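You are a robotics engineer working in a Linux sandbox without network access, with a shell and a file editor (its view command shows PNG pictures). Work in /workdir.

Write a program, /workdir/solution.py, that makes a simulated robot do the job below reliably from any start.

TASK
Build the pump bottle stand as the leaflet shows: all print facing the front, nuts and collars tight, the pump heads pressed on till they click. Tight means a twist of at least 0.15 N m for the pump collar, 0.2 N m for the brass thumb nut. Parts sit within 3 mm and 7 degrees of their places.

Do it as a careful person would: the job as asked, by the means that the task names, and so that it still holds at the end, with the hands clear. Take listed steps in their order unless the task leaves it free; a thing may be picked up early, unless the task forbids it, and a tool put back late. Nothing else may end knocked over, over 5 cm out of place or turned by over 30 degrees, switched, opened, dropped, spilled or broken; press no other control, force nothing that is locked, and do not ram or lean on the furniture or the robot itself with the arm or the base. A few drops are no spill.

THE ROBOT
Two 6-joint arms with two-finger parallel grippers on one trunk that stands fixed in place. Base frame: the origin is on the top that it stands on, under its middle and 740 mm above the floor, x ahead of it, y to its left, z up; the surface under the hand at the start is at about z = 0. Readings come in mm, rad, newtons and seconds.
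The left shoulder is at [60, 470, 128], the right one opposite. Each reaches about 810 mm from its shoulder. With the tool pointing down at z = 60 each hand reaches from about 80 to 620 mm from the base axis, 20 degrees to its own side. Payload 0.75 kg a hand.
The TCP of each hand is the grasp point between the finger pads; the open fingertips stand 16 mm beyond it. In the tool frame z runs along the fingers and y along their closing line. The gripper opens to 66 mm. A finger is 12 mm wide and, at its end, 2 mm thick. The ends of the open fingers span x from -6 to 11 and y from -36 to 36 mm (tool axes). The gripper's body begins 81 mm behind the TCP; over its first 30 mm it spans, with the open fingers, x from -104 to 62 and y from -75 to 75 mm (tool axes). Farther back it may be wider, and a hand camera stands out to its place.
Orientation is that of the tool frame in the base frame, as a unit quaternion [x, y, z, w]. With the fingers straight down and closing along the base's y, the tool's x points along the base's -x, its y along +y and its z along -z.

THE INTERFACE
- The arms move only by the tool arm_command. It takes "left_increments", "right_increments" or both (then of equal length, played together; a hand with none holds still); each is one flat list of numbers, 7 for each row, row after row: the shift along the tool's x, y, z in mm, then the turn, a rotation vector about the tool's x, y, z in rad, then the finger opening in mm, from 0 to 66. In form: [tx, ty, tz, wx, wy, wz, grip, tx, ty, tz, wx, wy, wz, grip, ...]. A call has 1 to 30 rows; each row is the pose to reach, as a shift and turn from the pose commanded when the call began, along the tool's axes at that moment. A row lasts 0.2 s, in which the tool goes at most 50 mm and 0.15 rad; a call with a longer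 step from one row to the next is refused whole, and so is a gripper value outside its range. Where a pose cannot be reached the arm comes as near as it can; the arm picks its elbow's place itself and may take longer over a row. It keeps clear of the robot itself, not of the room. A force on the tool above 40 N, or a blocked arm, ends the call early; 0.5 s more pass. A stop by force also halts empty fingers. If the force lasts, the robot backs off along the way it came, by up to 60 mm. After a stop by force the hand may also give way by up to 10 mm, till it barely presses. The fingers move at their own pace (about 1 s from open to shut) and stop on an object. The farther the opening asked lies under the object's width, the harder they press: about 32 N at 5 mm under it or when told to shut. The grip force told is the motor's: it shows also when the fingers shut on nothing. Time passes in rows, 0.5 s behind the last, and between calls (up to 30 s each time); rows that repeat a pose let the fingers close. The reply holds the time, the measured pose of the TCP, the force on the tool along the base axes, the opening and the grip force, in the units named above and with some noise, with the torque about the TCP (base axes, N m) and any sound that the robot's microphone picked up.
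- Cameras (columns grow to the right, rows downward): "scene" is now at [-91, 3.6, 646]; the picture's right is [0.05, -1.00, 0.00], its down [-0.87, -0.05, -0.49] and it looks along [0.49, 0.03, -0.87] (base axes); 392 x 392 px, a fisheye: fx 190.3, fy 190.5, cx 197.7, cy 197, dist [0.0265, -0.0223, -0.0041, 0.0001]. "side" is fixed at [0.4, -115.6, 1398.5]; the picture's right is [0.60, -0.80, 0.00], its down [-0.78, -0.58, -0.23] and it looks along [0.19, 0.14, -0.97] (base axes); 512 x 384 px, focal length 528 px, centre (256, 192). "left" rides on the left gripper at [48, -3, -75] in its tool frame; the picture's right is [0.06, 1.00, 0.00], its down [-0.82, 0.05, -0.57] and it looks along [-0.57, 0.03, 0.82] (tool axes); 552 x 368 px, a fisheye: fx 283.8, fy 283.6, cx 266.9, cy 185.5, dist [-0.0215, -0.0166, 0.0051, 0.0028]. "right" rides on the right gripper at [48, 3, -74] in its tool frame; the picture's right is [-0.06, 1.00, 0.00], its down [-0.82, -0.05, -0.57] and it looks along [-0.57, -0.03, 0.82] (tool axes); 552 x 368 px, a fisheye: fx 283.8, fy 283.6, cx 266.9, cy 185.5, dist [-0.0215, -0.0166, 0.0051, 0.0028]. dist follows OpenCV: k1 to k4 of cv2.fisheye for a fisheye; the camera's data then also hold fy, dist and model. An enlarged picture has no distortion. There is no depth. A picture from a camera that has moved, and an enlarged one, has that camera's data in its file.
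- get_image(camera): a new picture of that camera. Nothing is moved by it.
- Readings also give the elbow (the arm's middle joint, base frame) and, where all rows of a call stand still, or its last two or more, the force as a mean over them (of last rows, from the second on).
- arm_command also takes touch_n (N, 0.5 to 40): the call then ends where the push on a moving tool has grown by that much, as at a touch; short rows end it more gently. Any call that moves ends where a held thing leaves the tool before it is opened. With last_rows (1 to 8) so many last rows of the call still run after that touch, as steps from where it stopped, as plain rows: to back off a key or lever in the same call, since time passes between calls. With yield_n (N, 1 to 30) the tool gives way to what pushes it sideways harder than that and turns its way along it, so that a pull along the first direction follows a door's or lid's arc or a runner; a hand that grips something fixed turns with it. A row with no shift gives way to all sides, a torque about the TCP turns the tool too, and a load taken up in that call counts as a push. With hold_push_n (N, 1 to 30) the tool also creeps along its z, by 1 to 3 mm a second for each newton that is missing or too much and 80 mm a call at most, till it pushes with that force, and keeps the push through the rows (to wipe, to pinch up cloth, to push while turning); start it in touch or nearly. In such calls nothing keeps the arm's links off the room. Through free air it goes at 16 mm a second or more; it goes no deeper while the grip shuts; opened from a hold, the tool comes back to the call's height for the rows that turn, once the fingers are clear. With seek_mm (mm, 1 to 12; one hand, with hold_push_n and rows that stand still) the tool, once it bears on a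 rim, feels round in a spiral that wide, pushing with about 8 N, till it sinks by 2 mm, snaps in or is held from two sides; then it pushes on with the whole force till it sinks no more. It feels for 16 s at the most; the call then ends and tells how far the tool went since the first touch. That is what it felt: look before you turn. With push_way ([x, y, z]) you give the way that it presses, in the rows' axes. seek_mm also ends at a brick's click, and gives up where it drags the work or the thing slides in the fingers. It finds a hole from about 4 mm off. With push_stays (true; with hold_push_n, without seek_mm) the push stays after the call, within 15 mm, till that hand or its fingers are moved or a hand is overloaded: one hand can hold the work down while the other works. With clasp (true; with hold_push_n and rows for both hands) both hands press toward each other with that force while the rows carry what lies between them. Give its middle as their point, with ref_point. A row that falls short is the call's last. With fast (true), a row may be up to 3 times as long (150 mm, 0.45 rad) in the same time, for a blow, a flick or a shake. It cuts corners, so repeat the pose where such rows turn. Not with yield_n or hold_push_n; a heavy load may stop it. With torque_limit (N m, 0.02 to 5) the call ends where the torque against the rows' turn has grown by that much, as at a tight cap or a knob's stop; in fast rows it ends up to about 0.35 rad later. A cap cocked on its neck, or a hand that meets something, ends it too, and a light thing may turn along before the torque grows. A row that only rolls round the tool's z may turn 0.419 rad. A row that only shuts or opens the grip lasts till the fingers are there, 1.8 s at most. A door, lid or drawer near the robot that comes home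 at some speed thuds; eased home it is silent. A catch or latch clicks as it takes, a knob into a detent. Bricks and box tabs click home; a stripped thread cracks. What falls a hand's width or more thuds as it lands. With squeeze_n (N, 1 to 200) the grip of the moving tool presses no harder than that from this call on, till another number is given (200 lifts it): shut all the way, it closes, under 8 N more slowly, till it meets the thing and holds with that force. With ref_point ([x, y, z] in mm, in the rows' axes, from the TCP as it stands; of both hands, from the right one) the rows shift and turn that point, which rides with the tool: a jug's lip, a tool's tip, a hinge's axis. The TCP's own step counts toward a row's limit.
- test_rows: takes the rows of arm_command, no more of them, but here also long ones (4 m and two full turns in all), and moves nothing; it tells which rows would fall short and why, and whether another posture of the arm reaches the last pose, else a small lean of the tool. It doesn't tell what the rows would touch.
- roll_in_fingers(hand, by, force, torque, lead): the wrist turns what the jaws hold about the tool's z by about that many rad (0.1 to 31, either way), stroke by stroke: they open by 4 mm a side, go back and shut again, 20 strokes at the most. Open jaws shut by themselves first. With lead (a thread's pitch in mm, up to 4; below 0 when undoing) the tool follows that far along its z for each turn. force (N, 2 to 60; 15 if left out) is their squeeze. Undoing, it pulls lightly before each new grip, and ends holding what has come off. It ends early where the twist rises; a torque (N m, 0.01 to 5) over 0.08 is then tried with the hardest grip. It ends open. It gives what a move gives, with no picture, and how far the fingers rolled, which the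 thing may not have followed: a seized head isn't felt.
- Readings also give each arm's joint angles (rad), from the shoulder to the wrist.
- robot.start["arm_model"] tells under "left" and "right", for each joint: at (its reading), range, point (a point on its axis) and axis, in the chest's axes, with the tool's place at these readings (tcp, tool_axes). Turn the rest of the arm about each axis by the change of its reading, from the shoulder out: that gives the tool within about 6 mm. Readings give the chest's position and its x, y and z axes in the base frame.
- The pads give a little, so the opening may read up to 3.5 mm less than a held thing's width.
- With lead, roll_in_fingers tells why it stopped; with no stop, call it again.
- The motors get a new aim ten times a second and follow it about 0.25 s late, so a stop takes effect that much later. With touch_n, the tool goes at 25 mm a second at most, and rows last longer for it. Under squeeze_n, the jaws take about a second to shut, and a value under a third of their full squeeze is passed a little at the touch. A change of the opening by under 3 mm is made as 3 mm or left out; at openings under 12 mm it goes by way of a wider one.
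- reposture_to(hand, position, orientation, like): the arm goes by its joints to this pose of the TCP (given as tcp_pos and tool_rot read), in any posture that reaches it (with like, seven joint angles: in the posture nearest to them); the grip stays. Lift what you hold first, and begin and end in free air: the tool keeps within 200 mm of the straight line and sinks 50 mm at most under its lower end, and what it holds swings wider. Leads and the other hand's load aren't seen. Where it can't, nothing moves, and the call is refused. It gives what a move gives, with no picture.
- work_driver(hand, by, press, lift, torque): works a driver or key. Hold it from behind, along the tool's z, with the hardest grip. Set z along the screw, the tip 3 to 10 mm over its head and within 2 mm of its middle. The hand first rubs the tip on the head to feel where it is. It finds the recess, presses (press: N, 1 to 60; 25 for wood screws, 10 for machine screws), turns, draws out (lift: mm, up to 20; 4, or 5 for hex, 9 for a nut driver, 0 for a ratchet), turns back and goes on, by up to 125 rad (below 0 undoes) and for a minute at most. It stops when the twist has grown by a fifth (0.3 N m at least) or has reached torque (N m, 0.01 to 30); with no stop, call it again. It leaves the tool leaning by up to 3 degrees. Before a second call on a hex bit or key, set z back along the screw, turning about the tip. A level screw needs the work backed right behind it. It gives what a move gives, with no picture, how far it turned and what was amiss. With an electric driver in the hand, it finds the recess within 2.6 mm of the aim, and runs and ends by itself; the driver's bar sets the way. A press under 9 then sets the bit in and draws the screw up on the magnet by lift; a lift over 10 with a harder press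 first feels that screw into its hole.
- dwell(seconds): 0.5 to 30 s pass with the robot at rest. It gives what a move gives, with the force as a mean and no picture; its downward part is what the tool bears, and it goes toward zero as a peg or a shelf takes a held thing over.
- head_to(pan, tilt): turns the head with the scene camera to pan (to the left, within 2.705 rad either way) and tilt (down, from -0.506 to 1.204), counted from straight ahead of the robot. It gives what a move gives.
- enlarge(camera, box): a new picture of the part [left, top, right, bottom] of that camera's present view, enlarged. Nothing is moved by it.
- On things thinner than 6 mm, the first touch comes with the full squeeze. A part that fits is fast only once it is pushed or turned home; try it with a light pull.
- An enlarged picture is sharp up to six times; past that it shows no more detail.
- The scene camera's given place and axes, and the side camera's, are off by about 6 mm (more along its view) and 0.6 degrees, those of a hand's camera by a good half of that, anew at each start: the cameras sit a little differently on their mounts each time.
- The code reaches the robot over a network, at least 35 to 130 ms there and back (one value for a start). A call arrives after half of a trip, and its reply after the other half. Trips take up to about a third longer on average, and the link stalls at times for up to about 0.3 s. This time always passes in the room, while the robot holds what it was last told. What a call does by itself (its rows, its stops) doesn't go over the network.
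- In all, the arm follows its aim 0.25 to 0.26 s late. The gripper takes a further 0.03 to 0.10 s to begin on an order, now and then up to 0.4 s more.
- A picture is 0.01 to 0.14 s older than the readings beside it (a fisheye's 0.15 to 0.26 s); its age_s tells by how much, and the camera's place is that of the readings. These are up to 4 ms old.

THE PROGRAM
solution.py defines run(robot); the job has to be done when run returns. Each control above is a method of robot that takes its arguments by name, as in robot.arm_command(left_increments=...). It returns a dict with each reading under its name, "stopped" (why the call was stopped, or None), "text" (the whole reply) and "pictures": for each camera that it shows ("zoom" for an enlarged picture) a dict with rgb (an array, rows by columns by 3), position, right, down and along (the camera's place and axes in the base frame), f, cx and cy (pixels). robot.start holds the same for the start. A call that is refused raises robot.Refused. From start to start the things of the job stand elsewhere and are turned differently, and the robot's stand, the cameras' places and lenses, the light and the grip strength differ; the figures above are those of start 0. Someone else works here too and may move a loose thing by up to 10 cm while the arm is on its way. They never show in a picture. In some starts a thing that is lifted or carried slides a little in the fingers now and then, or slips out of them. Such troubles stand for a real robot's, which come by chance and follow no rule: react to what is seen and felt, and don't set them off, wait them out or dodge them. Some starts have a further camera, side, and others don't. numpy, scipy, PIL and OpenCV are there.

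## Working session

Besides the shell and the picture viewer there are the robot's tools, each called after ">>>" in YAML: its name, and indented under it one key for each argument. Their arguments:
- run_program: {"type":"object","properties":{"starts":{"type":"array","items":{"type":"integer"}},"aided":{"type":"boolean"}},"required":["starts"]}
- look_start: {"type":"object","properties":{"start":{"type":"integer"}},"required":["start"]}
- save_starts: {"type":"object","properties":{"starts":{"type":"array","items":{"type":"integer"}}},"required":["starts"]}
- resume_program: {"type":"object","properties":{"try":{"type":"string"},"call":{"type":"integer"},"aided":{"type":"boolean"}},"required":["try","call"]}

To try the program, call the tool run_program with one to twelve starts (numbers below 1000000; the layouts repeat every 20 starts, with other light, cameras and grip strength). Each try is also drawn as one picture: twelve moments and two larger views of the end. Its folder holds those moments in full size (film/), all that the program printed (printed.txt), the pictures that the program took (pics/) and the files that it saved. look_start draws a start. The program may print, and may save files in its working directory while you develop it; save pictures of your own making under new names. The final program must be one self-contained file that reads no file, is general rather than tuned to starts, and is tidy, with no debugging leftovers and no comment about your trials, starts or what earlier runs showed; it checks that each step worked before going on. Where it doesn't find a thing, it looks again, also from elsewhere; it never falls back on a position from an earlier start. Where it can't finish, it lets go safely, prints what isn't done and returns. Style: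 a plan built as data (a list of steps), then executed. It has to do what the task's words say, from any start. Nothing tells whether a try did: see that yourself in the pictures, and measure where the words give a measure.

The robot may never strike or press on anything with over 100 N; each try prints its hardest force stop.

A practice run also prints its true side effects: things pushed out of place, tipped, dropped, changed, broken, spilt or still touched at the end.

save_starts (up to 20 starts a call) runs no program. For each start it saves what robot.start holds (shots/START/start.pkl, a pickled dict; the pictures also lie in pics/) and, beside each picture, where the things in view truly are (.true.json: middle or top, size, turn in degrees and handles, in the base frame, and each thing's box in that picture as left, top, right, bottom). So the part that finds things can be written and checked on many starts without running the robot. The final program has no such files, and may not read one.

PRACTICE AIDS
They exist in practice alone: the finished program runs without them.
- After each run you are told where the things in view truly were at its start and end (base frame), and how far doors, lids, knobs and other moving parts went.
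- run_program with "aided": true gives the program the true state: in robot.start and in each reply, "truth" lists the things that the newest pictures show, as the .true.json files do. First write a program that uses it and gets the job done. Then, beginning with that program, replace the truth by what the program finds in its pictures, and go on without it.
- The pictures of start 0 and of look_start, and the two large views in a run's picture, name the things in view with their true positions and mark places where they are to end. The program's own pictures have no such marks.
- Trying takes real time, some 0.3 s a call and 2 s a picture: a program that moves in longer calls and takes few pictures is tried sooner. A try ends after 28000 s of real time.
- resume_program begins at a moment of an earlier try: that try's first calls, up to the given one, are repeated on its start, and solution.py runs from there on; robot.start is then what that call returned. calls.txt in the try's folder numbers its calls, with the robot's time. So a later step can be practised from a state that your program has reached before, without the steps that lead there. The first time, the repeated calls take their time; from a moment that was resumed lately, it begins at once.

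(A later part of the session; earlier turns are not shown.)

```bash
cd /workdir; cat src/p9_job.py
```

```text
# ---------------------------------------------------------------- how each part is handled

def grip(height, yaw, lean=0, x=0.0):
    """A tool pose in a part's frame, with the finger ends at that height (angles in degrees)."""
    return downward(x, 0, height, yaw * DEG, lean * DEG) @ flat(z=-FINGER_END)


Handling = namedtuple('Handling', 'store seat entry floor top width same grips aside')

ANY_TURN, NO_TURN = 15 * DEG, 360 * DEG
HANDLING = {
    SIGN: Handling(TRAY_FLOOR, (SLOT_Y, 8), 8, 0, 26, 46, NO_TURN,
                   [grip(13, 90, 15), grip(15, 90, 8) @ flat(-4), grip(17, 90) @ flat(-6)], (0, 0)),
    BOTTLE: Handling(TRAY_FLOOR, (0, 8), 14, 0, 122, 24, NO_TURN,
                     [grip(104, yaw) for yaw in (90, 115, 65)], (0, 0)),
    BAR: Handling(15, (0, 108), 22, 1, 5, 38, 180 * DEG, [grip(-1, 180), grip(-1, 180, 12)], (0, 45)),
    THUMB_NUT: Handling(TRAY_FLOOR, (0, 113), 11, 5, 22, 25, ANY_TURN, [grip(5, -90)], (-28, 0)),
    PUMP_BODY: Handling(RACK_TOP, (0, 130), 100, 0, 32, 13, ANY_TURN, [grip(6, -90, 10)], (0, 0)),
    PUMP_COLLAR: Handling(TRAY_FLOOR, (0, 117), 46, 10, 17, 32, ANY_TURN, [grip(4, -90)], (-28, 0)),
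    PUMP_HEAD: Handling(TRAY_FLOOR, (0, 151), 12, 8, 25, 25, NO_TURN,
                        [grip(11, -90, lean) for lean in (0, -8, -14)], (-28, 0))}


def level(side, yaw, height=0.0, tilt=0.0):
    """A doubt about a thing that stands on something."""
    return [side, side, height, tilt, tilt, yaw]


FOUND, NUDGED, SHOVED = level(3, 4, 0.3, 0.1), level(1, 1), level(8, 8)
JUST_GRIPPED = [1.2, 0.4, 1.2, 0.7, 1.5, 1.5]
SLIDES = ([0.4, 0.1, 0.4, 0.2, 0.5, 0.5], [2, 0.3, 2, 0.5, 2, 12], [2, 0.3, 2, 0.5, 12, 2],
          [5, 0.5, 6, 2, 4, 4])
TABLE_VIEWS = [((300, 0, 0), 200), ((330, 300, 0), 210), ((330, -300, 0), 210)]
WORK_X, WORK_Y, WORK_YAW, TURNING_X = 245.0, 8.0, 160 * DEG, 285.0


class Lost(Trouble):
    """A thing is not where it was believed to be."""


class Builder:
    """Carries out the steps of the plan."""

    def __init__(self, robot, plan):
        self.robot, self.plan, self.belief = robot, plan, Belief()
        self.arms = {name: Arm(name, self.belief, robot) for name in MOUNTS}
        self.parts = {step.name: Thing(step.name, step.kind, self.belief, step.colour)
                      for step in plan}
        self.stand = self.parts['stand']
        self.rack = Thing('rack', RACK, self.belief)
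        self.things = [*self.parts.values(), self.rack]
        self.eyes = Eyes(robot, self.belief, self.things)

    def of_kind(self, kind):
        return [part for part in self.parts.values() if part.kind is kind]

    # ------------------------------------------------------------ getting about

    def ceiling(self):
        """A height that clears everything on the table."""
        tops = [thing.points[:, 2].max() for thing in self.parts.values()
                if thing.base is not None and not isinstance(thing.parent, Arm)]
        return max([STUD_TOP + 15] + tops) + 18

    def cruise(self, arm, T, **options):
        """Go up, across over everything, and down to T."""
        height = self.ceiling()
        if arm.lowest(arm.tool)[2] < height - 8:
            arm.travel(arm.raised(arm.tool, height), pace=15)
        above = arm.raised(T, height)
        if not arm.aim_known:
            arm.restore_aim(arm.q - arm.droop(arm.q))
        arm.travel(above, T, **options)

    def park(self, arm):
        T = downward(250, 600 * arm.side, 280)
        if norm(arm.tool[:3, 3] - T[:3, 3]) > 40:
            self.cruise(arm, T)

    def clearance(self, T, opening, but):
        """How far the gripper at T stays from the other things."""
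        points = apply(T, gripper_points(opening))
        gaps = [points[:, 2].min()]
        for thing in self.things:
            if thing is not but and thing.base is not None:
                local = apply(inv(thing.T), points)
                gaps += [(local @ planes[:, :3].T + planes[:, 3]).max(1).min()
                         for planes in thing.kind.shape.solids]
        return min(gaps)

    # ------------------------------------------------------------ finding

    def survey(self):
        """Clear the view and find all parts."""
        for arm in self.arms.values():
            arm.restore_aim(arm.joints_for(downward(250, 600 * arm.side, 280)))
        self.eyes.turn_head(0.0, 1.0)
        views = [self.eyes.overview(*where) for where in TABLE_VIEWS]
        for kind in (STAND, BOTTLE, BAR, SIGN, PUMP_BODY, THUMB_NUT, PUMP_HEAD, PUMP_COLLAR):
            for part in self.of_kind(kind):
                height = HANDLING[kind].store if kind is not STAND else 0
                view = self.eyes.find(views, part, [flat(z=height)], FOUND)
                if view and kind.lettering is not None:
                    part.printed = np.zeros(round(2 * math.pi / kind.period))
                    self.eyes.read_print(view, part)
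        pumps = np.array([p.T[:2, 3] for p in self.of_kind(PUMP_BODY) if p.base is not None])
        if len(pumps) > 1:
            along = np.linalg.svd(pumps - pumps.mean(0))[2][0]
            self.rack.put(flat(*pumps.mean(0), 0, math.atan2(along[1], along[0])), level(0, 0))

    def calibrate(self, arm):
        """Look at the stand from several sides, which shows the arm's errors."""
        middle, seen, gauged = self.stand.T[:3, 3], 0, False
        heading = math.atan2(*(middle - arm.shoulder)[1::-1])
        for i, (swing, z, lean) in enumerate(((35, 200, 0), (-35, 200, 0), (-105, 190, 0),
                                              (-15, 180, 20), (85, 180, 10))):
            T = downward(*middle[:2], z, heading + arm.side * swing * DEG, lean * DEG)
            T = arm.within_reach(flat(*(30 * unit(arm.shoulder - middle))[:2]) @ T @ flat(40))
            self.cruise(arm, T, grip=66, rest=2)
            gauged = gauged or self.eyes.gauge_fingers(arm)
            seen += self.eyes.look(arm, self.stand) is not None
        if seen < 4:
            raise Lost('the stand is not seen')

    # ------------------------------------------------------------ the stand

    def set_up(self, step):
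        """Walk the stand, post by post, to where both arms reach all of it."""
        for arm in self.arms.values():
            self.calibrate(arm)
            self.park(arm)
        left = self.parts['locking bar'].T[1, 3] - 140
        right = max(pump.T[1, 3] for pump in self.of_kind(PUMP_BODY)) + 55
        goal = flat(WORK_X, np.clip(WORK_Y, right + 100, left - 90), 0, WORK_YAW)
        posts = np.array([-POST_X * X, POST_X * X])
        for _ in range(16):
            T, aim = self.stand.T, goal
            swing = wrap(WORK_YAW - yaw_of(T))
            if abs(swing) > 25 * DEG:
                stride = (35 + 25 * abs(T[0, 0])) * DEG
                yaw = yaw_of(T) + np.clip(swing, -stride, stride)
                across = min(1, 1.5 * abs(math.sin(yaw)))
                aim = flat(TURNING_X, across * (left + right) / 2, 0, yaw)
            off = norm(apply(aim, posts) - apply(T, posts))
            print('   stand', T[:2, 3], yaw_of(T) / DEG, off)
            if aim is goal and off.max() < 10:
                return
            self.drag_post(posts[off.argmax()], apply(aim, posts[off.argmax()]))
        raise Trouble('the stand does not get to its place')

    def drag_post(self, post, place):
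        """Pull one post to a place, along the jaws' line; the stand swings about its other end."""
        stand, start = self.stand, apply(self.stand.T, post)
        arm, other = sorted(self.arms.values(), key=lambda a: max(
            norm(point - a.shoulder) for point in (start, place)))
        facing = np.cross(place - start, Z)
        facing *= np.sign(facing @ (X + unit(start - arm.shoulder)))
        hold = grip(46, math.atan2(facing[1], facing[0]) / DEG) @ flat(-3)

        def over(point, height=0.0):
            return arm.within_reach(flat(*point[:2], height) @ hold)

        self.park(other)
        self.cruise(arm, over(start, 105), grip=44, rest=2)
        self.see_stand(arm)
        start = apply(stand.T, post)
        arm.travel(over(start, 60), over(start), pace=12)
        arm.settle(over(start), side=1.5, height=5, angle=3 * DEG)
        arm.set_grip(0)
        if arm.opening < 5:
            raise Lost('the grip on a post failed')
        arm.travel(over(place, 8), pace=10, free=False)
        for _ in range(3):
            if norm((over(place) - arm.tool)[:2, 3]) > 4:
                arm.play([arm.aim + 0.8 * (arm.joints_to_reach(over(place)) - arm.q)] * 2)
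        end = place + (arm.tool - over(place))[:3, 3] * [1, 1, 0]
        print('   drag', start, place, end, 'strain', arm.strain(), arm.force)
        arm.travel(over(end), free=False)
        arm.set_grip(44)
        tail = apply(stand.T, -1.1 * post)
        for point in np.linspace(start, end, 20):
            ahead = unit(point - tail)
            tail = point - 2.1 * POST_X * ahead
        yaw = math.atan2(*(ahead * np.sign(post[0]))[1::-1])
        stand.put(flat(*end[:2], 0, yaw) @ flat(*-post), level(8, 4))
        arm.travel(over(end, 115), pace=15, rest=2)
        self.see_stand(arm)

    def see_stand(self, arm):
        if not self.eyes.look(arm, self.stand, NUDGED, SHOVED):
            raise Lost('the stand is not seen')

    # ------------------------------------------------------------ picking up

    def seat(self, step):
        """Where a part belongs, in the stand's frame."""
        return flat(step.x, *HANDLING[step.kind].seat)

    def choose_grip(self, arm, part, step):
        """A turn of the part's frame and a grip that suit both its place and its seat."""
        how, choices = HANDLING[part.kind], []
        seat = self.stand.T @ self.seat(step)
        front = 0 if part.printed is None else part.printed.argmax() * part.kind.period
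        for rank, hold in enumerate(how.grips):
            for angle in front + np.arange(0, 2 * math.pi - 0.01, how.same):
                T = part.T @ flat(yaw=angle) @ hold
                if all(arm.can_reach(flat(z=z) @ P) for P in (T, seat @ hold) for z in (0, 30)):
                    room = min(self.clearance(flat(z=z) @ T, how.width + 12, part) for z in (0, 20))
                    roll = abs(arm.joints_for(T)[5])
                    choices.append((rank + 0.3 * roll + max(0, 5 - room), angle, rank))
        for _, angle, rank in sorted(choices):
            if not arm.meets_robot(part.T @ flat(yaw=angle) @ how.grips[rank]):
                return flat(yaw=angle), how.grips[rank]
        raise Trouble(f'the {part.name} is out of reach')

    def pick(self, arm, part, step):
        how = HANDLING[part.kind]
        for _ in range(5):
            spin, hold = self.choose_grip(arm, part, step)
            clear = how.top - apply(hold, FINGER_END * Z)[2]
            T = arm.within_reach(flat(z=clear + 40) @ part.T @ spin @ hold @ flat(18))
            self.cruise(arm, T, grip=min(66, how.width + 20), rest=2)
            view = self.eyes.look(arm, part, NUDGED, SHOVED, margin=15)
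            if not view:
                raise Lost(f'the {part.name} is not seen')
            if part.printed is None:
                break
            front, before = part.printed.argmax(), part.printed.max()
            self.eyes.read_print(view, part)
            if part.printed[front] > before + 0.3:
                break
            part.printed[front] = min(part.printed[front], before - 0.5)
        else:
            raise Lost(f'no label is seen on the {part.name}')

        def over(height):
            return flat(z=height) @ part.T @ spin @ hold

        arm.travel(over(clear + 8), pace=12, rest=2, grip=how.width + 12)
        if not self.eyes.look(arm, part, level(0.5, 0.5), SHOVED):
            raise Lost(f'the {part.name} is not seen')
        arm.settle(over(clear + 8), side=1.2, height=4, angle=1.5 * DEG)
        arm.travel(over(0), pace=8)
        arm.settle(over(0), side=1.5, height=1.2, angle=1.5 * DEG)
        arm.set_grip(0)
        if not -4.5 < arm.opening - how.width < 2:
            arm.set_grip(how.width + 12)
            raise Lost(f'the grip on the {part.name} failed')
        local = inv(arm.tool) @ part.T @ spin
        part.put(flat(y=-apply(local, apply(hold, FINGER_END * Z))[1]) @ local, JUST_GRIPPED, arm,
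                 flat(z=10))
        arm.held = part
        arm.travel(arm.within_reach(flat(z=how.entry + 12) @ arm.tool), pace=8, rest=2)
        self.check_held(arm)

    def check_held(self, arm):
        """Measure how the part sits in the fingers."""
        part = arm.held
        if (arm.opening < HANDLING[part.kind].width - 6
                or not self.eyes.look(arm, part, *SLIDES, margin=10)):
            raise Lost(f'the {part.name} is not in the fingers')

    # ------------------------------------------------------------ putting in

    def guides(self, step):
        """The things on the stand that the part goes onto."""
        below = {PUMP_BODY: BOTTLE, PUMP_COLLAR: PUMP_BODY, PUMP_HEAD: PUMP_BODY}.get(step.kind)
        return [self.parts[other.name] for other in self.plan
                if other.kind is below and other.x == step.x]

    def goal(self, step):
        """Where the part's seat is in the room, centred on the thing under it."""
        T = self.stand.T @ self.seat(step)
        for guide in self.guides(step):
            T[:2, 3] = apply(guide.T, [0, 0, HANDLING[guide.kind].top])[:2]
        return T

    def see_seat(self, arm, step):
        """Measure the stand and what is on it around the seat; tells whether any of it showed."""
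        seat = self.stand.T @ self.seat(step)
        reach = [130, 45, 0] if step.kind is BAR else 45
        view = self.eyes.shoot(arm, apply(seat, reach * circle(8)))
        self.stand.loosen(level(0.3, 0.1))
        near = [part for part in self.parts.values() if part.parent is self.stand
                and (step.kind is BAR or part.kind is BAR or abs(part.local[0, 3] - step.x) < 30)]
        return any([self.eyes.measure(view, thing) for thing in [self.stand] + near])

    def over_seat(self, step, height):
        """The tool's pose with the held part that high over its seat."""
        return flat(z=height) @ self.goal(step) @ inv(self.parts[step.name].local)

    def gap(self, step):
        return self.parts[step.name].T[2, 3] - self.goal(step)[2, 3]

    def line_up(self, arm, step):
        """Bring the held part just over the mouth of its seat."""
        how = HANDLING[step.kind]
        aside = arm.within_reach(self.over_seat(step, how.entry + 20) @ flat(*how.aside))
        if norm((aside - arm.tool)[:2, 3]) > 60:
            self.cruise(arm, aside, rest=2)
        else:
            arm.travel(arm.within_reach(self.over_seat(step, how.entry + 20)), aside, pace=8, rest=2)
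        self.check_held(arm)
        if not self.see_seat(arm, step):
            raise Lost('the stand is not seen')
        arm.travel(arm.within_reach(self.over_seat(step, how.entry + 12)),
                   arm.within_reach(self.over_seat(step, how.entry + 6)), pace=8, rest=2)
        self.check_held(arm)
        self.see_seat(arm, step)
        arm.settle(self.over_seat(step, how.entry + 4), arm.held.local[:3, 3], 0.8, 2)

    def sink(self, arm, step, floor):
        """Lower the held part in short stages, wriggling at the mouth and wherever it catches."""
        lip = HANDLING[step.kind].entry
        while True:
            aim = max(lip - 7, floor - 3)
            arm.wriggle(self.over_seat(step, aim), arm.held.local[:3, 3], 4.5)
            print('   wriggled', aim, (inv(self.goal(step)) @ arm.held.T)[:3, 3], arm.force)
            if self.gap(step) > max(lip - 3.5, floor + 2):
                return False
            while floor + 2 < self.gap(step) < aim + 3.5:
                aim = max(self.gap(step) - 8, floor - 2)
                arm.lower(self.over_seat(step, aim))
                print('   sank', aim, (inv(self.goal(step)) @ arm.held.T)[:3, 3], arm.force)
            lip = self.gap(step)
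            if lip <= floor + 2:
                return True
            arm.travel(self.over_seat(step, lip + 3), pace=4, free=False)
            lip += 1

    def put_in(self, arm, part, step):
        for attempt in range(5):
            self.line_up(arm, step)
            if self.sink(arm, step, HANDLING[step.kind].floor):
                return
        raise Trouble(f'the {part.name} does not go in')

    def screw_down(self, arm, step):
        """Start the thread under a light push, then roll the part till it is tight."""
        part, how = arm.held, HANDLING[step.kind]
        arm.lower(self.over_seat(step, self.gap(step) - 6))
        arm.roll_to(arm.ROLL, 0.2)
        print('   started', (inv(self.goal(step)) @ part.T)[:3, 3])
        arm.relax()
        arm.set_grip(how.width + 12)
        arm.held = None
        part.put(self.seat(step), level(0.5, 0, 4, 1), self.stand)
        for _ in range(14):
            arm.roll_to(-arm.ROLL)
            arm.centre((self.goal(step) @ how.grips[0])[:3, 3])
            p0 = (inv(self.goal(step)) @ arm.tool)[:3, 3]
            arm.set_grip(0, squeeze_n=12)
            free = arm.roll_to(arm.ROLL, 0.2, torque_limit=0.1)
            print('   rolled', p0, (inv(self.goal(step)) @ arm.tool)[:3, 3], arm.opening, arm.q[5], arm.twist)
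            if not free:
                break
            arm.set_grip(how.width + 12)
        print('CK', self.robot.n)
        arm.relax()
        arm.set_grip(how.width + 12)
        arm.roll_to(-1.0)
        arm.centre((self.goal(step) @ how.grips[0])[:3, 3])
        arm.set_grip(0, squeeze_n=200)
        for _ in range(30):
            arm.roll_to(arm.aim[5] + 0.03)
            print('   tighten', (inv(self.goal(step)) @ arm.tool)[:3, 3], arm.q[5].round(3), (arm.aim[5] - arm.q[5]).round(3), arm.twist.round(2))
            if arm.twist > 0.4:
                break
        arm.relax()
        arm.set_grip(how.width + 12)

    def let_go(self, arm, part, step):
        how = HANDLING[part.kind]
        arm.set_grip(min(66, arm.opening + 12))
        arm.held = None
        part.put(self.seat(step), level(1, 2, 2, 1.5), self.stand)
        arm.travel(arm.within_reach(flat(z=how.top + 5) @ arm.tool if how.top < 50 else flat(z=35) @ arm.tool), pace=8, rest=2)
        ok = self.eyes.look(arm, part)
        off = inv(self.seat(step)) @ part.local
        print('   seated', ok is not None, off[:3, 3], tilt_of(off) / DEG, yaw_of(off) / DEG)

    def place(self, step):
        arm, part = self.arms[step.hand], self.parts[step.name]
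        self.park(self.arms["right" if step.hand == "left" else "left"])
        self.pick(arm, part, step)
        self.put_in(arm, part, step)
        self.let_go(arm, part, step)


# ---------------------------------------------------------------- the plan

Step = namedtuple('Step', 'action name kind colour hand x')
PRODUCTS = [('shampoo', 'green', -PITCH), ('conditioner', 'purple', 0.0),
            ('body wash', 'orange', PITCH)]

PLAN = [
    Step(Builder.set_up, 'stand', STAND, 'black', None, 0.0),
    *[Step(Builder.place, f'{name} sign', SIGN, colour, 'left', x) for name, colour, x in PRODUCTS],
    *[Step(Builder.place, f'{name} bottle', BOTTLE, colour, 'left', x)
      for name, colour, x in PRODUCTS],
    Step(Builder.place, 'locking bar', BAR, 'black', 'left', 0.0),
    *[Step(Builder.place, f'{name} thumb nut', THUMB_NUT, 'brass', 'right', x)
      for name, x in (('left', -POST_X), ('right', POST_X))],
    *[Step(Builder.place, f'{name} pump body', PUMP_BODY, 'white', 'right', x)
      for name, _, x in PRODUCTS],
    *[Step(Builder.place, f'{name} pump collar', PUMP_COLLAR, 'steel', 'right', x)
      for name, _, x in PRODUCTS],
    *[Step(Builder.place, f'{name} pump head', PUMP_HEAD, 'black', 'right', x)
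      for name, _, x in PRODUCTS]]
```

```bash
cd /workdir; cat src/p1*.py src/p2*.py src/p3*.py src/p4*.py
```

```text
"""Builds the pump bottle stand with two arms.

Things are found by matching the edges of their known shapes against camera pictures.
One Kalman filter holds their poses together with the errors of the arms, so each picture
also calibrates the hand that took it. The job is the list PLAN at the end of this file.
Lengths are in mm, angles in rad, poses are 4 x 4 matrices.
"""
import itertools
import math
from collections import namedtuple

import cv2
import numpy as np
from scipy.linalg import block_diag
from scipy.spatial import ConvexHull
from scipy.spatial.transform import Rotation

X, Y, Z = np.eye(3)
DEG = math.pi / 180


class Trouble(Exception):
    """A step, or one attempt at it, did not work."""


# ---------------------------------------------------------------- geometry

def norm(v):
    return np.linalg.norm(v, axis=-1)


def unit(v):
    return v / np.maximum(norm(v), 1e-12)[..., None]


def wrap(angle, period=2 * math.pi):
    return (angle + period / 2) % period - period / 2


def pose(rotation, place):
    T = np.eye(4)
    T[:3, :3], T[:3, 3] = rotation, place
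    return T


def inv(T):
    return pose(T[:3, :3].T, -T[:3, :3].T @ T[:3, 3])


def apply(T, points):
    return np.asarray(points, float) @ T[:3, :3].T + T[:3, 3]


def turn(vector):
    """The pose that turns by a rotation vector."""
    return pose(cv2.Rodrigues(np.array(vector, float))[0], 0)


def flat(x=0.0, y=0.0, z=0.0, yaw=0.0):
    """A shift with a turn about z."""
    c, s = math.cos(yaw), math.sin(yaw)
    return pose([[c, -s, 0], [s, c, 0], [0, 0, 1]], [x, y, z])


def twist(six):
    return flat(*six[:3]) @ turn(six[3:])


def untwist(T):
    return np.r_[T[:3, 3], Rotation.from_matrix(T[:3, :3]).as_rotvec()]


def yaw_of(T):
    return math.atan2(T[1, 0], T[0, 0])


def tilt_of(T):
    return math.acos(np.clip(T[2, 2], -1, 1))


def downward(x=0.0, y=0.0, z=0.0, yaw=0.0, lean=0.0):
    """A tool pointing down, its camera looking toward yaw; lean swings the fingers that way."""
    return flat(x, y, z, yaw) @ turn((math.pi - lean) * Y)


# ---------------------------------------------------------------- shapes

class Shape:
    """Sample points on the edges of a thing, and convex solids that hide what is behind them."""

    def __init__(self, step=2.0):
        self.step = step
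        self.edges = np.zeros((0, 16))
        self.solids = []

    def _add(self, points, tangent, face1, face2, radius, crease, tone, sunk=0.0):
        parts = (points, tangent, face1, face2, [radius], [crease], [tone], [sunk])
        rows = [np.broadcast_to(p, (len(points), np.shape(p)[-1])) for p in parts]
        self.edges = np.vstack([self.edges, np.hstack(rows)])

    def line(self, a, b, face1, face2, radius=0.0, crease=True, tone=0):
        """The edge between two faces (given by their normals), rounded by radius.

        A crease also shows where both faces are seen. Tone -1 says that the thing is darker
        than what lies beside its outline, +1 that it is lighter.
        """
        a, b = np.array(a, float), np.array(b, float)
        count = max(1, round(norm(b - a) / self.step))
        points = a + np.outer((np.arange(count) + 0.5) / count, b - a)
        self._add(points, unit(b - a), face1, face2, radius, crease, tone)

    def rim(self, middle, a, b, up=1, out=1, cut=0.0, **style):
        """A level rectangle of half sides a and b; out = -1 makes it the rim of a hole."""
        for side in (1, -1):
            for along, across, length, width in ((X, Y, a, b), (Y, X, b, a)):
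                centre, half = middle + side * width * across, (length - cut) * along
                self.line(centre - half, centre + half, up * Z, out * side * across, **style)

    def solid(self, corners):
        self.solids.append(ConvexHull(corners).equations)

    def box(self, low, high):
        self.solid(list(itertools.product(*zip(low, high))))

    def block(self, low, high, radius=0.0, foot=True, **style):
        """A box with rounded edges."""
        low, high = np.array(low, float), np.array(high, float)
        middle, (a, b, c) = (low + high) / 2, (high - low) / 2 - radius
        for up in (1, -1) if foot else (1,):
            self.rim(middle + up * c * Z, a, b, up, radius=radius, **style)
        for i, j in itertools.product((1, -1), repeat=2):
            corner = middle + [i * a, j * b, 0]
            self.line(corner - c * Z, corner + c * Z, i * X, j * Y, radius, **style)
        self.box(low + 0.3 * radius, high - 0.3 * radius)

    def lathe(self, profile, at=(0, 0), solid=True):
        """A round thing. The profile lists (radius, height, show) with the stuff on its right.

        In show, 'o' adds the outline at that corner, 'c' also its crease, and '|' the two
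        sides of the stretch that follows. Holes count as filled, but their chamfers show.
        """
        centre = np.r_[at, 0.0]
        steps = np.diff([p[:2] for p in profile], axis=0)
        faces = unit(steps[:, ::-1] * [-1.0, 1.0])
        for i, (r, z, show) in enumerate(profile):
            if 'o' in show or 'c' in show:
                out = circle(max(12, round(2 * math.pi * r / self.step)))
                one, two = (f[0] * out + f[1] * Z for f in faces[i - 1:i + 1])
                self._add(centre + r * out + z * Z, np.cross(Z, out), one, two, 0, 'c' in show, 0,
                          sunk=max(0, steps[i][1]))
            if i == len(steps):
                break
            r2, z2 = profile[i + 1][:2]
            if '|' in show:
                for side in (1, -1):
                    self.line(centre + z * Z, centre + z2 * Z, 0 * Z, side * Z, r)
            if solid and z2 < z:
                rings = r * circle(16) + z * Z, r2 * circle(16) + z2 * Z
                self.solid(centre + np.vstack(rings))

    def outline(self, eye):
        """The edge points that face the eye: place, tangent, outward direction and tone."""
        point, tangent, one, two = (self.edges[:, i:i + 3] for i in (0, 3, 6, 9))
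        radius, crease, tone, sunk = self.edges[:, 12:].T
        sight = unit(eye - point)
        seen1, seen2 = (one * sight).sum(1), (two * sight).sum(1)
        rod = ~one.any(1)
        border = rod | ((seen1 > 0) != (seen2 > 0))
        shown = border | ((np.minimum(seen1, seen2) > 0.03) & (crease > 0))
        out = unit(np.cross(tangent, sight))
        out *= np.where(rod, two[:, 2], np.sign((out * (one + two)).sum(1) + 1e-9))[:, None]
        graze = np.minimum(radius / (norm(np.cross(tangent, eye - point)) + 1e-9), 0.9)[:, None]
        toward = unit(sight - tangent * (tangent * sight).sum(1)[:, None])
        bulge = np.where(border[:, None], out * np.sqrt(1 - graze ** 2) + toward * graze,
                         unit(one + two))
        point = point + radius[:, None] * bulge
        shown[shown] = ~self.hides(eye, (point + np.outer(sunk, Z))[shown], -0.3)
        return point[shown], tangent[shown], out[shown], (tone * border)[shown]

    def hides(self, eye, points, margin):
        """Which points lie behind the solids, when these are grown by the margin."""
        hidden = np.zeros(len(points), bool)
        rays = points - eye
        for planes in self.solids:
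            speed = rays @ planes[:, :3].T + 1e-12
            meet = (margin - planes[:, 3] - planes[:, :3] @ eye) / speed
            enter = np.where(speed < 0, meet, -np.inf).max(1)
            leave = np.where(speed > 0, meet, np.inf).min(1)
            hidden |= (enter < leave) & (leave > 0) & (enter < 1 - 0.5 / norm(rays))
        return hidden


def circle(count):
    angles = np.arange(count) * 2 * math.pi / count
    return np.c_[np.cos(angles), np.sin(angles), 0 * angles]


# ---------------------------------------------------------------- the parts
# Each part has its origin in the middle of its foot (the pump: under its flange), front at -y.

PITCH, POST_X, SLOT_Y = 62.0, 118.0, -38.0
PLATE_TOP, POCKET_TOP, SLOT_TOP, STUD_FOOT, STUD_TOP = 8.0, 22.0, 16.0, 108.0, 124.0
TRAY_FLOOR, RACK_TOP, FINGER_END = 4.0, 106.0, 16.0
POST = [(0, STUD_TOP, ''), (1.9, STUD_TOP, 'c'), (2.85, STUD_TOP - 1.5, '|'),
        (2.85, STUD_FOOT + 1, ''), (5, STUD_FOOT, '|'), (5, 20, '')]
NUT = [(3.4, 0, ''), (3.4, 21.2, 'c'), (4.2, 22, 'c'), (12.2, 22, 'c'), (12.7, 21.4, 'c|'),
       (12.7, 8.1, 'o'), (7, 8.1, '|'), (7, 0, 'o'), (0, 0, '')]
COLLAR = [(6.95, 14, ''), (6.95, 16.2, 'c'), (7.75, 17, 'c'), (15.45, 17, 'c'),
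          (15.9, 16.35, 'c|'), (15.9, 0, 'o'), (0, 0, '')]
PUMP = [(0, 32.3, ''), (2.5, 32.3, 'c'), (3, 31.8, 'o|'), (3, 20.2, ''), (6.5, 20.2, 'c|'),
        (6.5, 2, ''), (12, 2, 'c|'), (12, 0, 'o'), (7.4, 0, '|'), (7.4, -25, ''), (2, -35, '|'),
        (2, -100, '')]
HEAD = [(0, 25, ''), (11, 25, 'c'), (12.5, 23.5, 'c|'), (12.5, 14.4, 'o'), (8, 14.4, '|'),
        (8, 0, 'o'), (0, 0, '')]
NECK = [(8.45, 100, ''), (8.45, 121, 'c'), (9.45, 122, ''), (11.7, 122, ''), (12, 121.7, 'o|'),
        (12, 100, '')]


def grid(*axes):
    return np.array(list(itertools.product(*axes)), float)


def round_shape(profile, step=1.5):
    shape = Shape(step)
    shape.lathe(profile)
    return shape


def stand_shape():
    shape = Shape(step=4)
    shape.rim(PLATE_TOP * Z, 128.7, 47.0, cut=2)
    shape.box([-130, -48, 0], [130, 48, PLATE_TOP])
    for x in (-PITCH, 0, PITCH):
        for y, a, b, top in ((0, 25.6, 25.6, POCKET_TOP), (SLOT_Y, 26.5, 5.5, SLOT_TOP)):
            shape.rim(np.array([x, y, top]), a, b, cut=2, crease=False, tone=-1)
            for side in (1, -1):
                shape.box([x - a, y + side * b, 8], [x + a, y + side * (b - 3), top - 1])
                shape.box([x + side * a, y - b, 8], [x + side * (a - 3), y + b, top - 1])
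        shape.rim(np.array([x, 0, POCKET_TOP - 1.3]), 22.55, 22.55, out=-1, cut=3, crease=False,
                  tone=-1)
    for x in (-POST_X, POST_X):
        shape.lathe(POST, at=(x, 0))
    return shape


def sign_shape():
    shape = Shape(step=1.5)
    shape.block([-23, -2, 0], [23, 2, 26], 0.4)
    return shape


def bottle_shape():
    shape = Shape(step=3)
    shape.block([-22, -22, 0], [22, 22, 100], 4.7, crease=False)
    shape.step = 1.5
    shape.lathe(NECK)
    return shape


def bar_shape():
    shape = Shape(step=4)
    shape.block([-128, -19, 0], [128, 19, 5])
    shape.step = 2.5
    for x, r in ((-POST_X, 4.45), (-PITCH, 13.3), (0, 13.3), (PITCH, 13.3), (POST_X, 4.45)):
        shape.lathe([(r, 0, ''), (r, 5, 'c'), (r + 1, 5, '')], at=(x, 0))
    return shape


def head_shape():
    shape = round_shape(HEAD)
    shape.block([-4, -34, 17], [4, -8, 24], 1.7, crease=False)
    return shape


def rack_shape():
    shape = Shape()
    shape.box([-108, -17, RACK_TOP - 3], [108, 17, RACK_TOP])
    for side in (1, -1):
        shape.box([side * 108, -17, 0], [side * 103, 17, RACK_TOP])
    return shape


def finger_edges(opening):
    """The outline of the finger ends, in the tool's frame."""
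    shape = Shape(step=1.5)
    for side in (1, -1):
        y = side * (opening / 2 - 0.18)
        near, far = np.array([8.46, y, 15.74]), np.array([-1.64, y, 15.74])
        back = near + 1.7 * side * Y
        shape.line(near, far, Z, -side * Y, tone=-1)
        shape.line(far, far + 30 * np.array([-0.36, 0.10 * side, -1]), -X, -side * Y, tone=-1)
        shape.line(near, back, Z, X, tone=-1)
        shape.line(back, back + 35 * np.array([0.19, 0.47 * side, -1]), X, side * Y, tone=-1)
    return shape


def finger_solids(opening):
    """What the fingers hide, in the tool's frame."""
    shape = Shape()
    wedge = np.vstack([grid((-1.6, 8.5), (0, 1.7), [FINGER_END]), grid((-22, 19), (5.5, 28), [-40])])
    for side, corners in itertools.product((1, -1), (wedge, grid((-30, 27), (7, 45), (-75, -36)))):
        shape.solid((corners + opening / 2 * Y) * [1, side, 1])
    return shape


def gripper_points(opening):
    """Points on the fingers and on the face of the gripper's body, in the tool's frame."""
    back = np.arange(0, 90, 4.0)[:, None, None]
    ends = grid((-1.6, 3.5, 8.5), (0, 1.7), [FINGER_END])
    slopes = grid((-0.36, 0, 0.19), (0.1, 0.47), [-1])
    finger = (ends + back * slopes).reshape(-1, 3) + opening / 2 * Y
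    body = grid(np.linspace(-104, 62, 22), np.linspace(-75, 75, 20), [-81])
    return np.vstack([finger, finger * [1, -1, 1], body])


class Kind:
    """A part's shape, the turn after which that repeats (0: round), points inside it at which
    its colour shows, and rows of points over its lettering."""

    def __init__(self, shape, period=0.0, core=None, lettering=None):
        self.shape, self.period, self.core, self.lettering = shape, period, core, lettering


def rows(half, y, low, high):
    heights, along = np.arange(low, high, 1.0), np.arange(-half, half, 0.4)
    return grid(along, [y], heights).reshape(len(along), -1, 3).swapaxes(0, 1)


STAND = Kind(stand_shape(), 2 * math.pi,
             np.vstack([grid((-86, -38, -24, 24, 38, 86), (-24, 24), [19]),
                        grid((-78, -46, -16, 16, 46, 78), (-41.5, -35), [14])]))
STUD = Kind(round_shape(POST[:3] + [(2.85, STUD_FOOT + 5, '')], 0.7))
RACK = Kind(rack_shape())
SIGN = Kind(sign_shape(), math.pi, grid((-19, -10, 0, 10, 19), [0], (12, 23)), rows(16, -2, 12, 22))
BOTTLE = Kind(bottle_shape(), math.pi / 2, grid((-15, 0, 15), (-15, 0, 15), (8, 94)),
              rows(13, -22, 42, 84))
BAR = Kind(bar_shape(), math.pi, grid((-105, -85, -31, 31, 85, 105), (-13, 13), [3]))
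THUMB_NUT = Kind(round_shape(NUT), 0, 9 * circle(10) + 19 * Z)
PUMP_BODY = Kind(round_shape(PUMP), 0, np.vstack([9 * circle(6) + Z, grid([0], [0], (8, 16, 26))]))
PUMP_COLLAR = Kind(round_shape(COLLAR, 2), 0, 12 * circle(10) + 15 * Z)
PUMP_HEAD = Kind(head_shape(), 2 * math.pi,
                 np.vstack([7 * circle(6) + 21 * Z, grid([0], (-18, -24, -30), [21])]))

# The ranges of hue (degrees), saturation and brightness (1: the picture's bright parts).
COLOURS = {'green': ((85, 170), (0.3, 1), (0.1, 9)), 'purple': ((245, 315), (0.25, 1), (0.1, 9)),
           'orange': ((5, 35), (0.6, 1), (0.2, 9)), 'brass': ((35, 62), (0.5, 1), (0.15, 9)),
           'white': ((0, 360), (0, 0.3), (0.7, 9)), 'steel': ((0, 360), (0, 0.3), (0.35, 9)),
           'black': ((0, 360), (0, 1), (0, 0.33))}


# ---------------------------------------------------------------- pictures

class View:
    """One picture, with the camera's pose as read."""

    BINS = 8

    def __init__(self, picture, arm=None):
        self.arm = arm
        self.rgb = picture['rgb']
        self.light = ((self.rgb / 255.0) ** 2.2).astype(np.float32)
        self.size = np.array(self.rgb.shape[1::-1])
        self.focal = np.array([picture['f'], picture.get('fy', picture['f'])])
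        self.centre = np.array([picture['cx'], picture['cy']]) - 0.5
        self.fisheye = picture.get('dist')
        self.T = camera_pose(picture)
        self.joints, self.opening = (arm.q, arm.opening) if arm else (None, None)
        self._maps = {}

    def project(self, points):
        """Pixels of points given in the camera's frame."""
        if self.fisheye is None:
            return self.centre + self.focal * points[..., :2] / np.maximum(points[..., 2:], 1e-3)
        off = np.maximum(norm(points[..., :2]), 1e-9)
        angle = np.arctan2(off, points[..., 2])
        angle = angle * np.polyval([*self.fisheye[::-1], 1], np.minimum(angle, 1.4) ** 2)
        return self.centre + self.focal * points[..., :2] * (angle / off)[..., None]

    def inside(self, pixels):
        ok = np.all((pixels > 3) & (pixels < self.size - 4), axis=-1)
        return ok if self.fisheye is None else ok & (norm((pixels - self.centre) / self.focal) < 1)

    def shows(self, colour, points):
        """Whether the picture has that colour at points given in the camera's frame."""
        if colour not in self._maps:
            hsv = cv2.cvtColor(cv2.blur(self.rgb, (3, 3)).astype(np.float32), cv2.COLOR_RGB2HSV)
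            hsv[..., 2] /= np.percentile(hsv[..., 2], 90)
            low, high = np.array(COLOURS[colour]).T
            self._maps[colour] = np.all((hsv >= low) & (hsv <= high), axis=2)
        pixels = self.project(points)
        index = np.clip(pixels + 0.5, 0, self.size - 1).astype(int)
        return self._maps[colour][index[..., 1], index[..., 0]] & self.inside(pixels)

    def grain(self, points):
        """How strongly the light changes in fine detail along each row of points."""
        pixels = self.project(points).astype(np.float32)
        light = cv2.remap(self.light.mean(2), pixels, None, cv2.INTER_LINEAR)
        fine, coarse = (cv2.blur(light, (width, 1)) for width in (2, 11))
        return np.median(np.abs(fine - coarse) / (coarse + 0.02), axis=1)

    def crossings(self, pixels, normals, reach, tone):
        """Edges on short lines through the pixels: their offsets and strengths (0 to 1)."""
        along = np.arange(-reach - 1.5, reach + 1.51, 0.5)
        aside = np.arange(-1.5, 1.6)[:, None] * (normals[:, ::-1] * [1, -1])[:, None, None]
        grid = pixels[:, None, None] + along[:, None, None] * normals[:, None, None] + aside
        grid = grid.astype(np.float32).reshape(len(pixels), -1, 2)
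        line = cv2.remap(self.light, grid, None, cv2.INTER_LINEAR, None, cv2.BORDER_REPLICATE)
        line = line.reshape(len(pixels), len(along), 4, 3).mean(2)
        slope = line[:, 4:] - line[:, :-4] + line[:, 3:-1] - line[:, 1:-3]
        level = (line.mean(1, keepdims=True) + line.mean((1, 2), keepdims=True)) / 2
        steep = norm(slope / (level + 0.01))
        before, here, after = steep[:, :-2], steep[:, 1:-1], steep[:, 2:]
        shift = 0.5 * (before - after) / np.minimum(before - 2 * here + after, -1e-9)
        contrast = norm(slope / ((line[:, 4:] + line[:, :-4]) / 2 + 0.015))[:, 1:-1] / 3
        real = (here >= before) & (here > after) & (slope.sum(2)[:, 1:-1] * tone[:, None] <= 0)
        return along[3:-3] + 0.5 * np.clip(shift, -1, 1), real * np.clip(contrast / 0.25 - 0.2, 0, 1)

    def nearness(self, spread):
        """For each direction, how near each pixel is to an edge that runs that way."""
        if spread not in self._maps:
            image = np.log(cv2.GaussianBlur(self.light, (0, 0), 0.9) + 0.012)
            dx, dy = (cv2.Sobel(image, cv2.CV_32F, *d, scale=1 / 8) for d in ((1, 0), (0, 1)))
            flow = (dx * dx - dy * dy).mean(2) + 2j * (dx * dy).mean(2)
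            steep = np.sqrt(np.abs(flow))
            crest = steep > 0.8 * cv2.dilate(steep, np.ones((3, 3)))
            strength = crest * np.clip(steep / 0.05 - 0.35, 0, 1)
            maps = []
            for way in np.arange(self.BINS) * 2 * math.pi / self.BINS:
                match = np.clip(np.cos(np.angle(flow) - way) * 2.5 - 1.2, 0, 1)
                edges = (strength * match).astype(np.float32)
                wide = cv2.dilate(edges, np.ones((2 * spread + 1,) * 2))
                near = cv2.GaussianBlur(wide, (0, 0), 0.7 * spread)
                maps.append(near - 0.6 * cv2.blur(near, (12 * spread + 1,) * 2))
            self._maps[spread] = np.pad(np.array(maps)[:, 1:-1, 1:-1], ((0, 0), (1, 1), (1, 1)))
        return self._maps[spread]

    def samples(self, shape, seen, screens=()):
        """The visible edge points of a shape at the pose seen: points, pixels, normals, tones.

        Screens are (shape, pose in the camera) of other things that may stand in the way.
        """
        points, tangent, out, tone = shape.outline(inv(seen)[:3, 3])
        placed = apply(seen, points)
        keep = self.inside(self.project(placed)) & (placed[:, 2] > 5)
        for other, T in screens:
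            keep[keep] = ~other.hides(inv(T)[:3, 3], apply(inv(T), placed[keep]), 0.8)
        points, pixels = points[keep], self.project(placed[keep])
        ahead = unit(self.project(apply(seen, points + 0.1 * tangent[keep])) - pixels)
        beside = self.project(apply(seen, points + 0.1 * out[keep])) - pixels
        normals = ahead[:, ::-1] * [1, -1]
        normals *= np.where((normals * beside).sum(1) < 0, -1, 1)[:, None]
        return points, pixels, normals, tone[keep]

    def sweep(self, shape, seen, shifts, spread, screens=()):
        """How well the edges match when the shape is moved by each shift (camera frame)."""
        points, _, normals, _ = self.samples(shape, seen, screens)
        if len(points) < 10:
            return np.zeros(len(shifts))
        some = np.linspace(0, len(points) - 1, min(len(points), 90)).astype(int)
        ways = np.round(np.arctan2(*normals[some].T[::-1]) * self.BINS / math.pi).astype(int)
        placed = (apply(seen, points[some]) + shifts[:, None]).astype(np.float32)
        pixels = np.clip(self.project(placed) + 0.5, 0, self.size - 1).astype(int)
        return self.nearness(spread)[ways % self.BINS, pixels[..., 1], pixels[..., 0]].mean(1)

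    def pull(self, shape, seen, blur, screens=()):
        """A function that tells, for a pose near seen, how the picture's edges pull on it.

        It gives the information matrix and the pull on a twist in the camera's frame, and the
        share of the edge points that lie on an edge.
        """
        points, pixels, normals, tone = self.samples(shape, seen, screens)
        if len(points) < 10:
            return lambda T: (np.zeros((6, 6)), np.zeros(6), 0.0)
        offsets, strength = self.crossings(pixels, normals, round(2 + 1.6 * blur), tone)
        placed = apply(seen, points)
        moved = np.stack([self.project(placed + 0.01 * e) - pixels for e in (X, Y, Z)], 1)
        slope = (moved * normals[:, None]).sum(2) / 0.01
        slope = np.hstack([slope, np.cross(placed, slope)])

        def forces(T):
            gap = offsets - (normals * (self.project(apply(T, points)) - pixels)).sum(1)[:, None]
            vote = strength * np.exp(-0.5 * (gap / blur) ** 2)
            total = vote.sum(1) + 1e-9
            trust = total / (total + 0.25)
            weight = trust / blur ** 2 * min(1.0, 100 / len(points))
            return (slope.T @ (slope * weight[:, None]),
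                    slope.T @ (weight * (vote * gap).sum(1) / total), (trust > 0.45).mean())
        return forces


def camera_pose(picture):
    u, _, vt = np.linalg.svd(np.array([picture['right'], picture['down'], picture['along']]).T)
    return pose(u @ vt, picture['position'])
```

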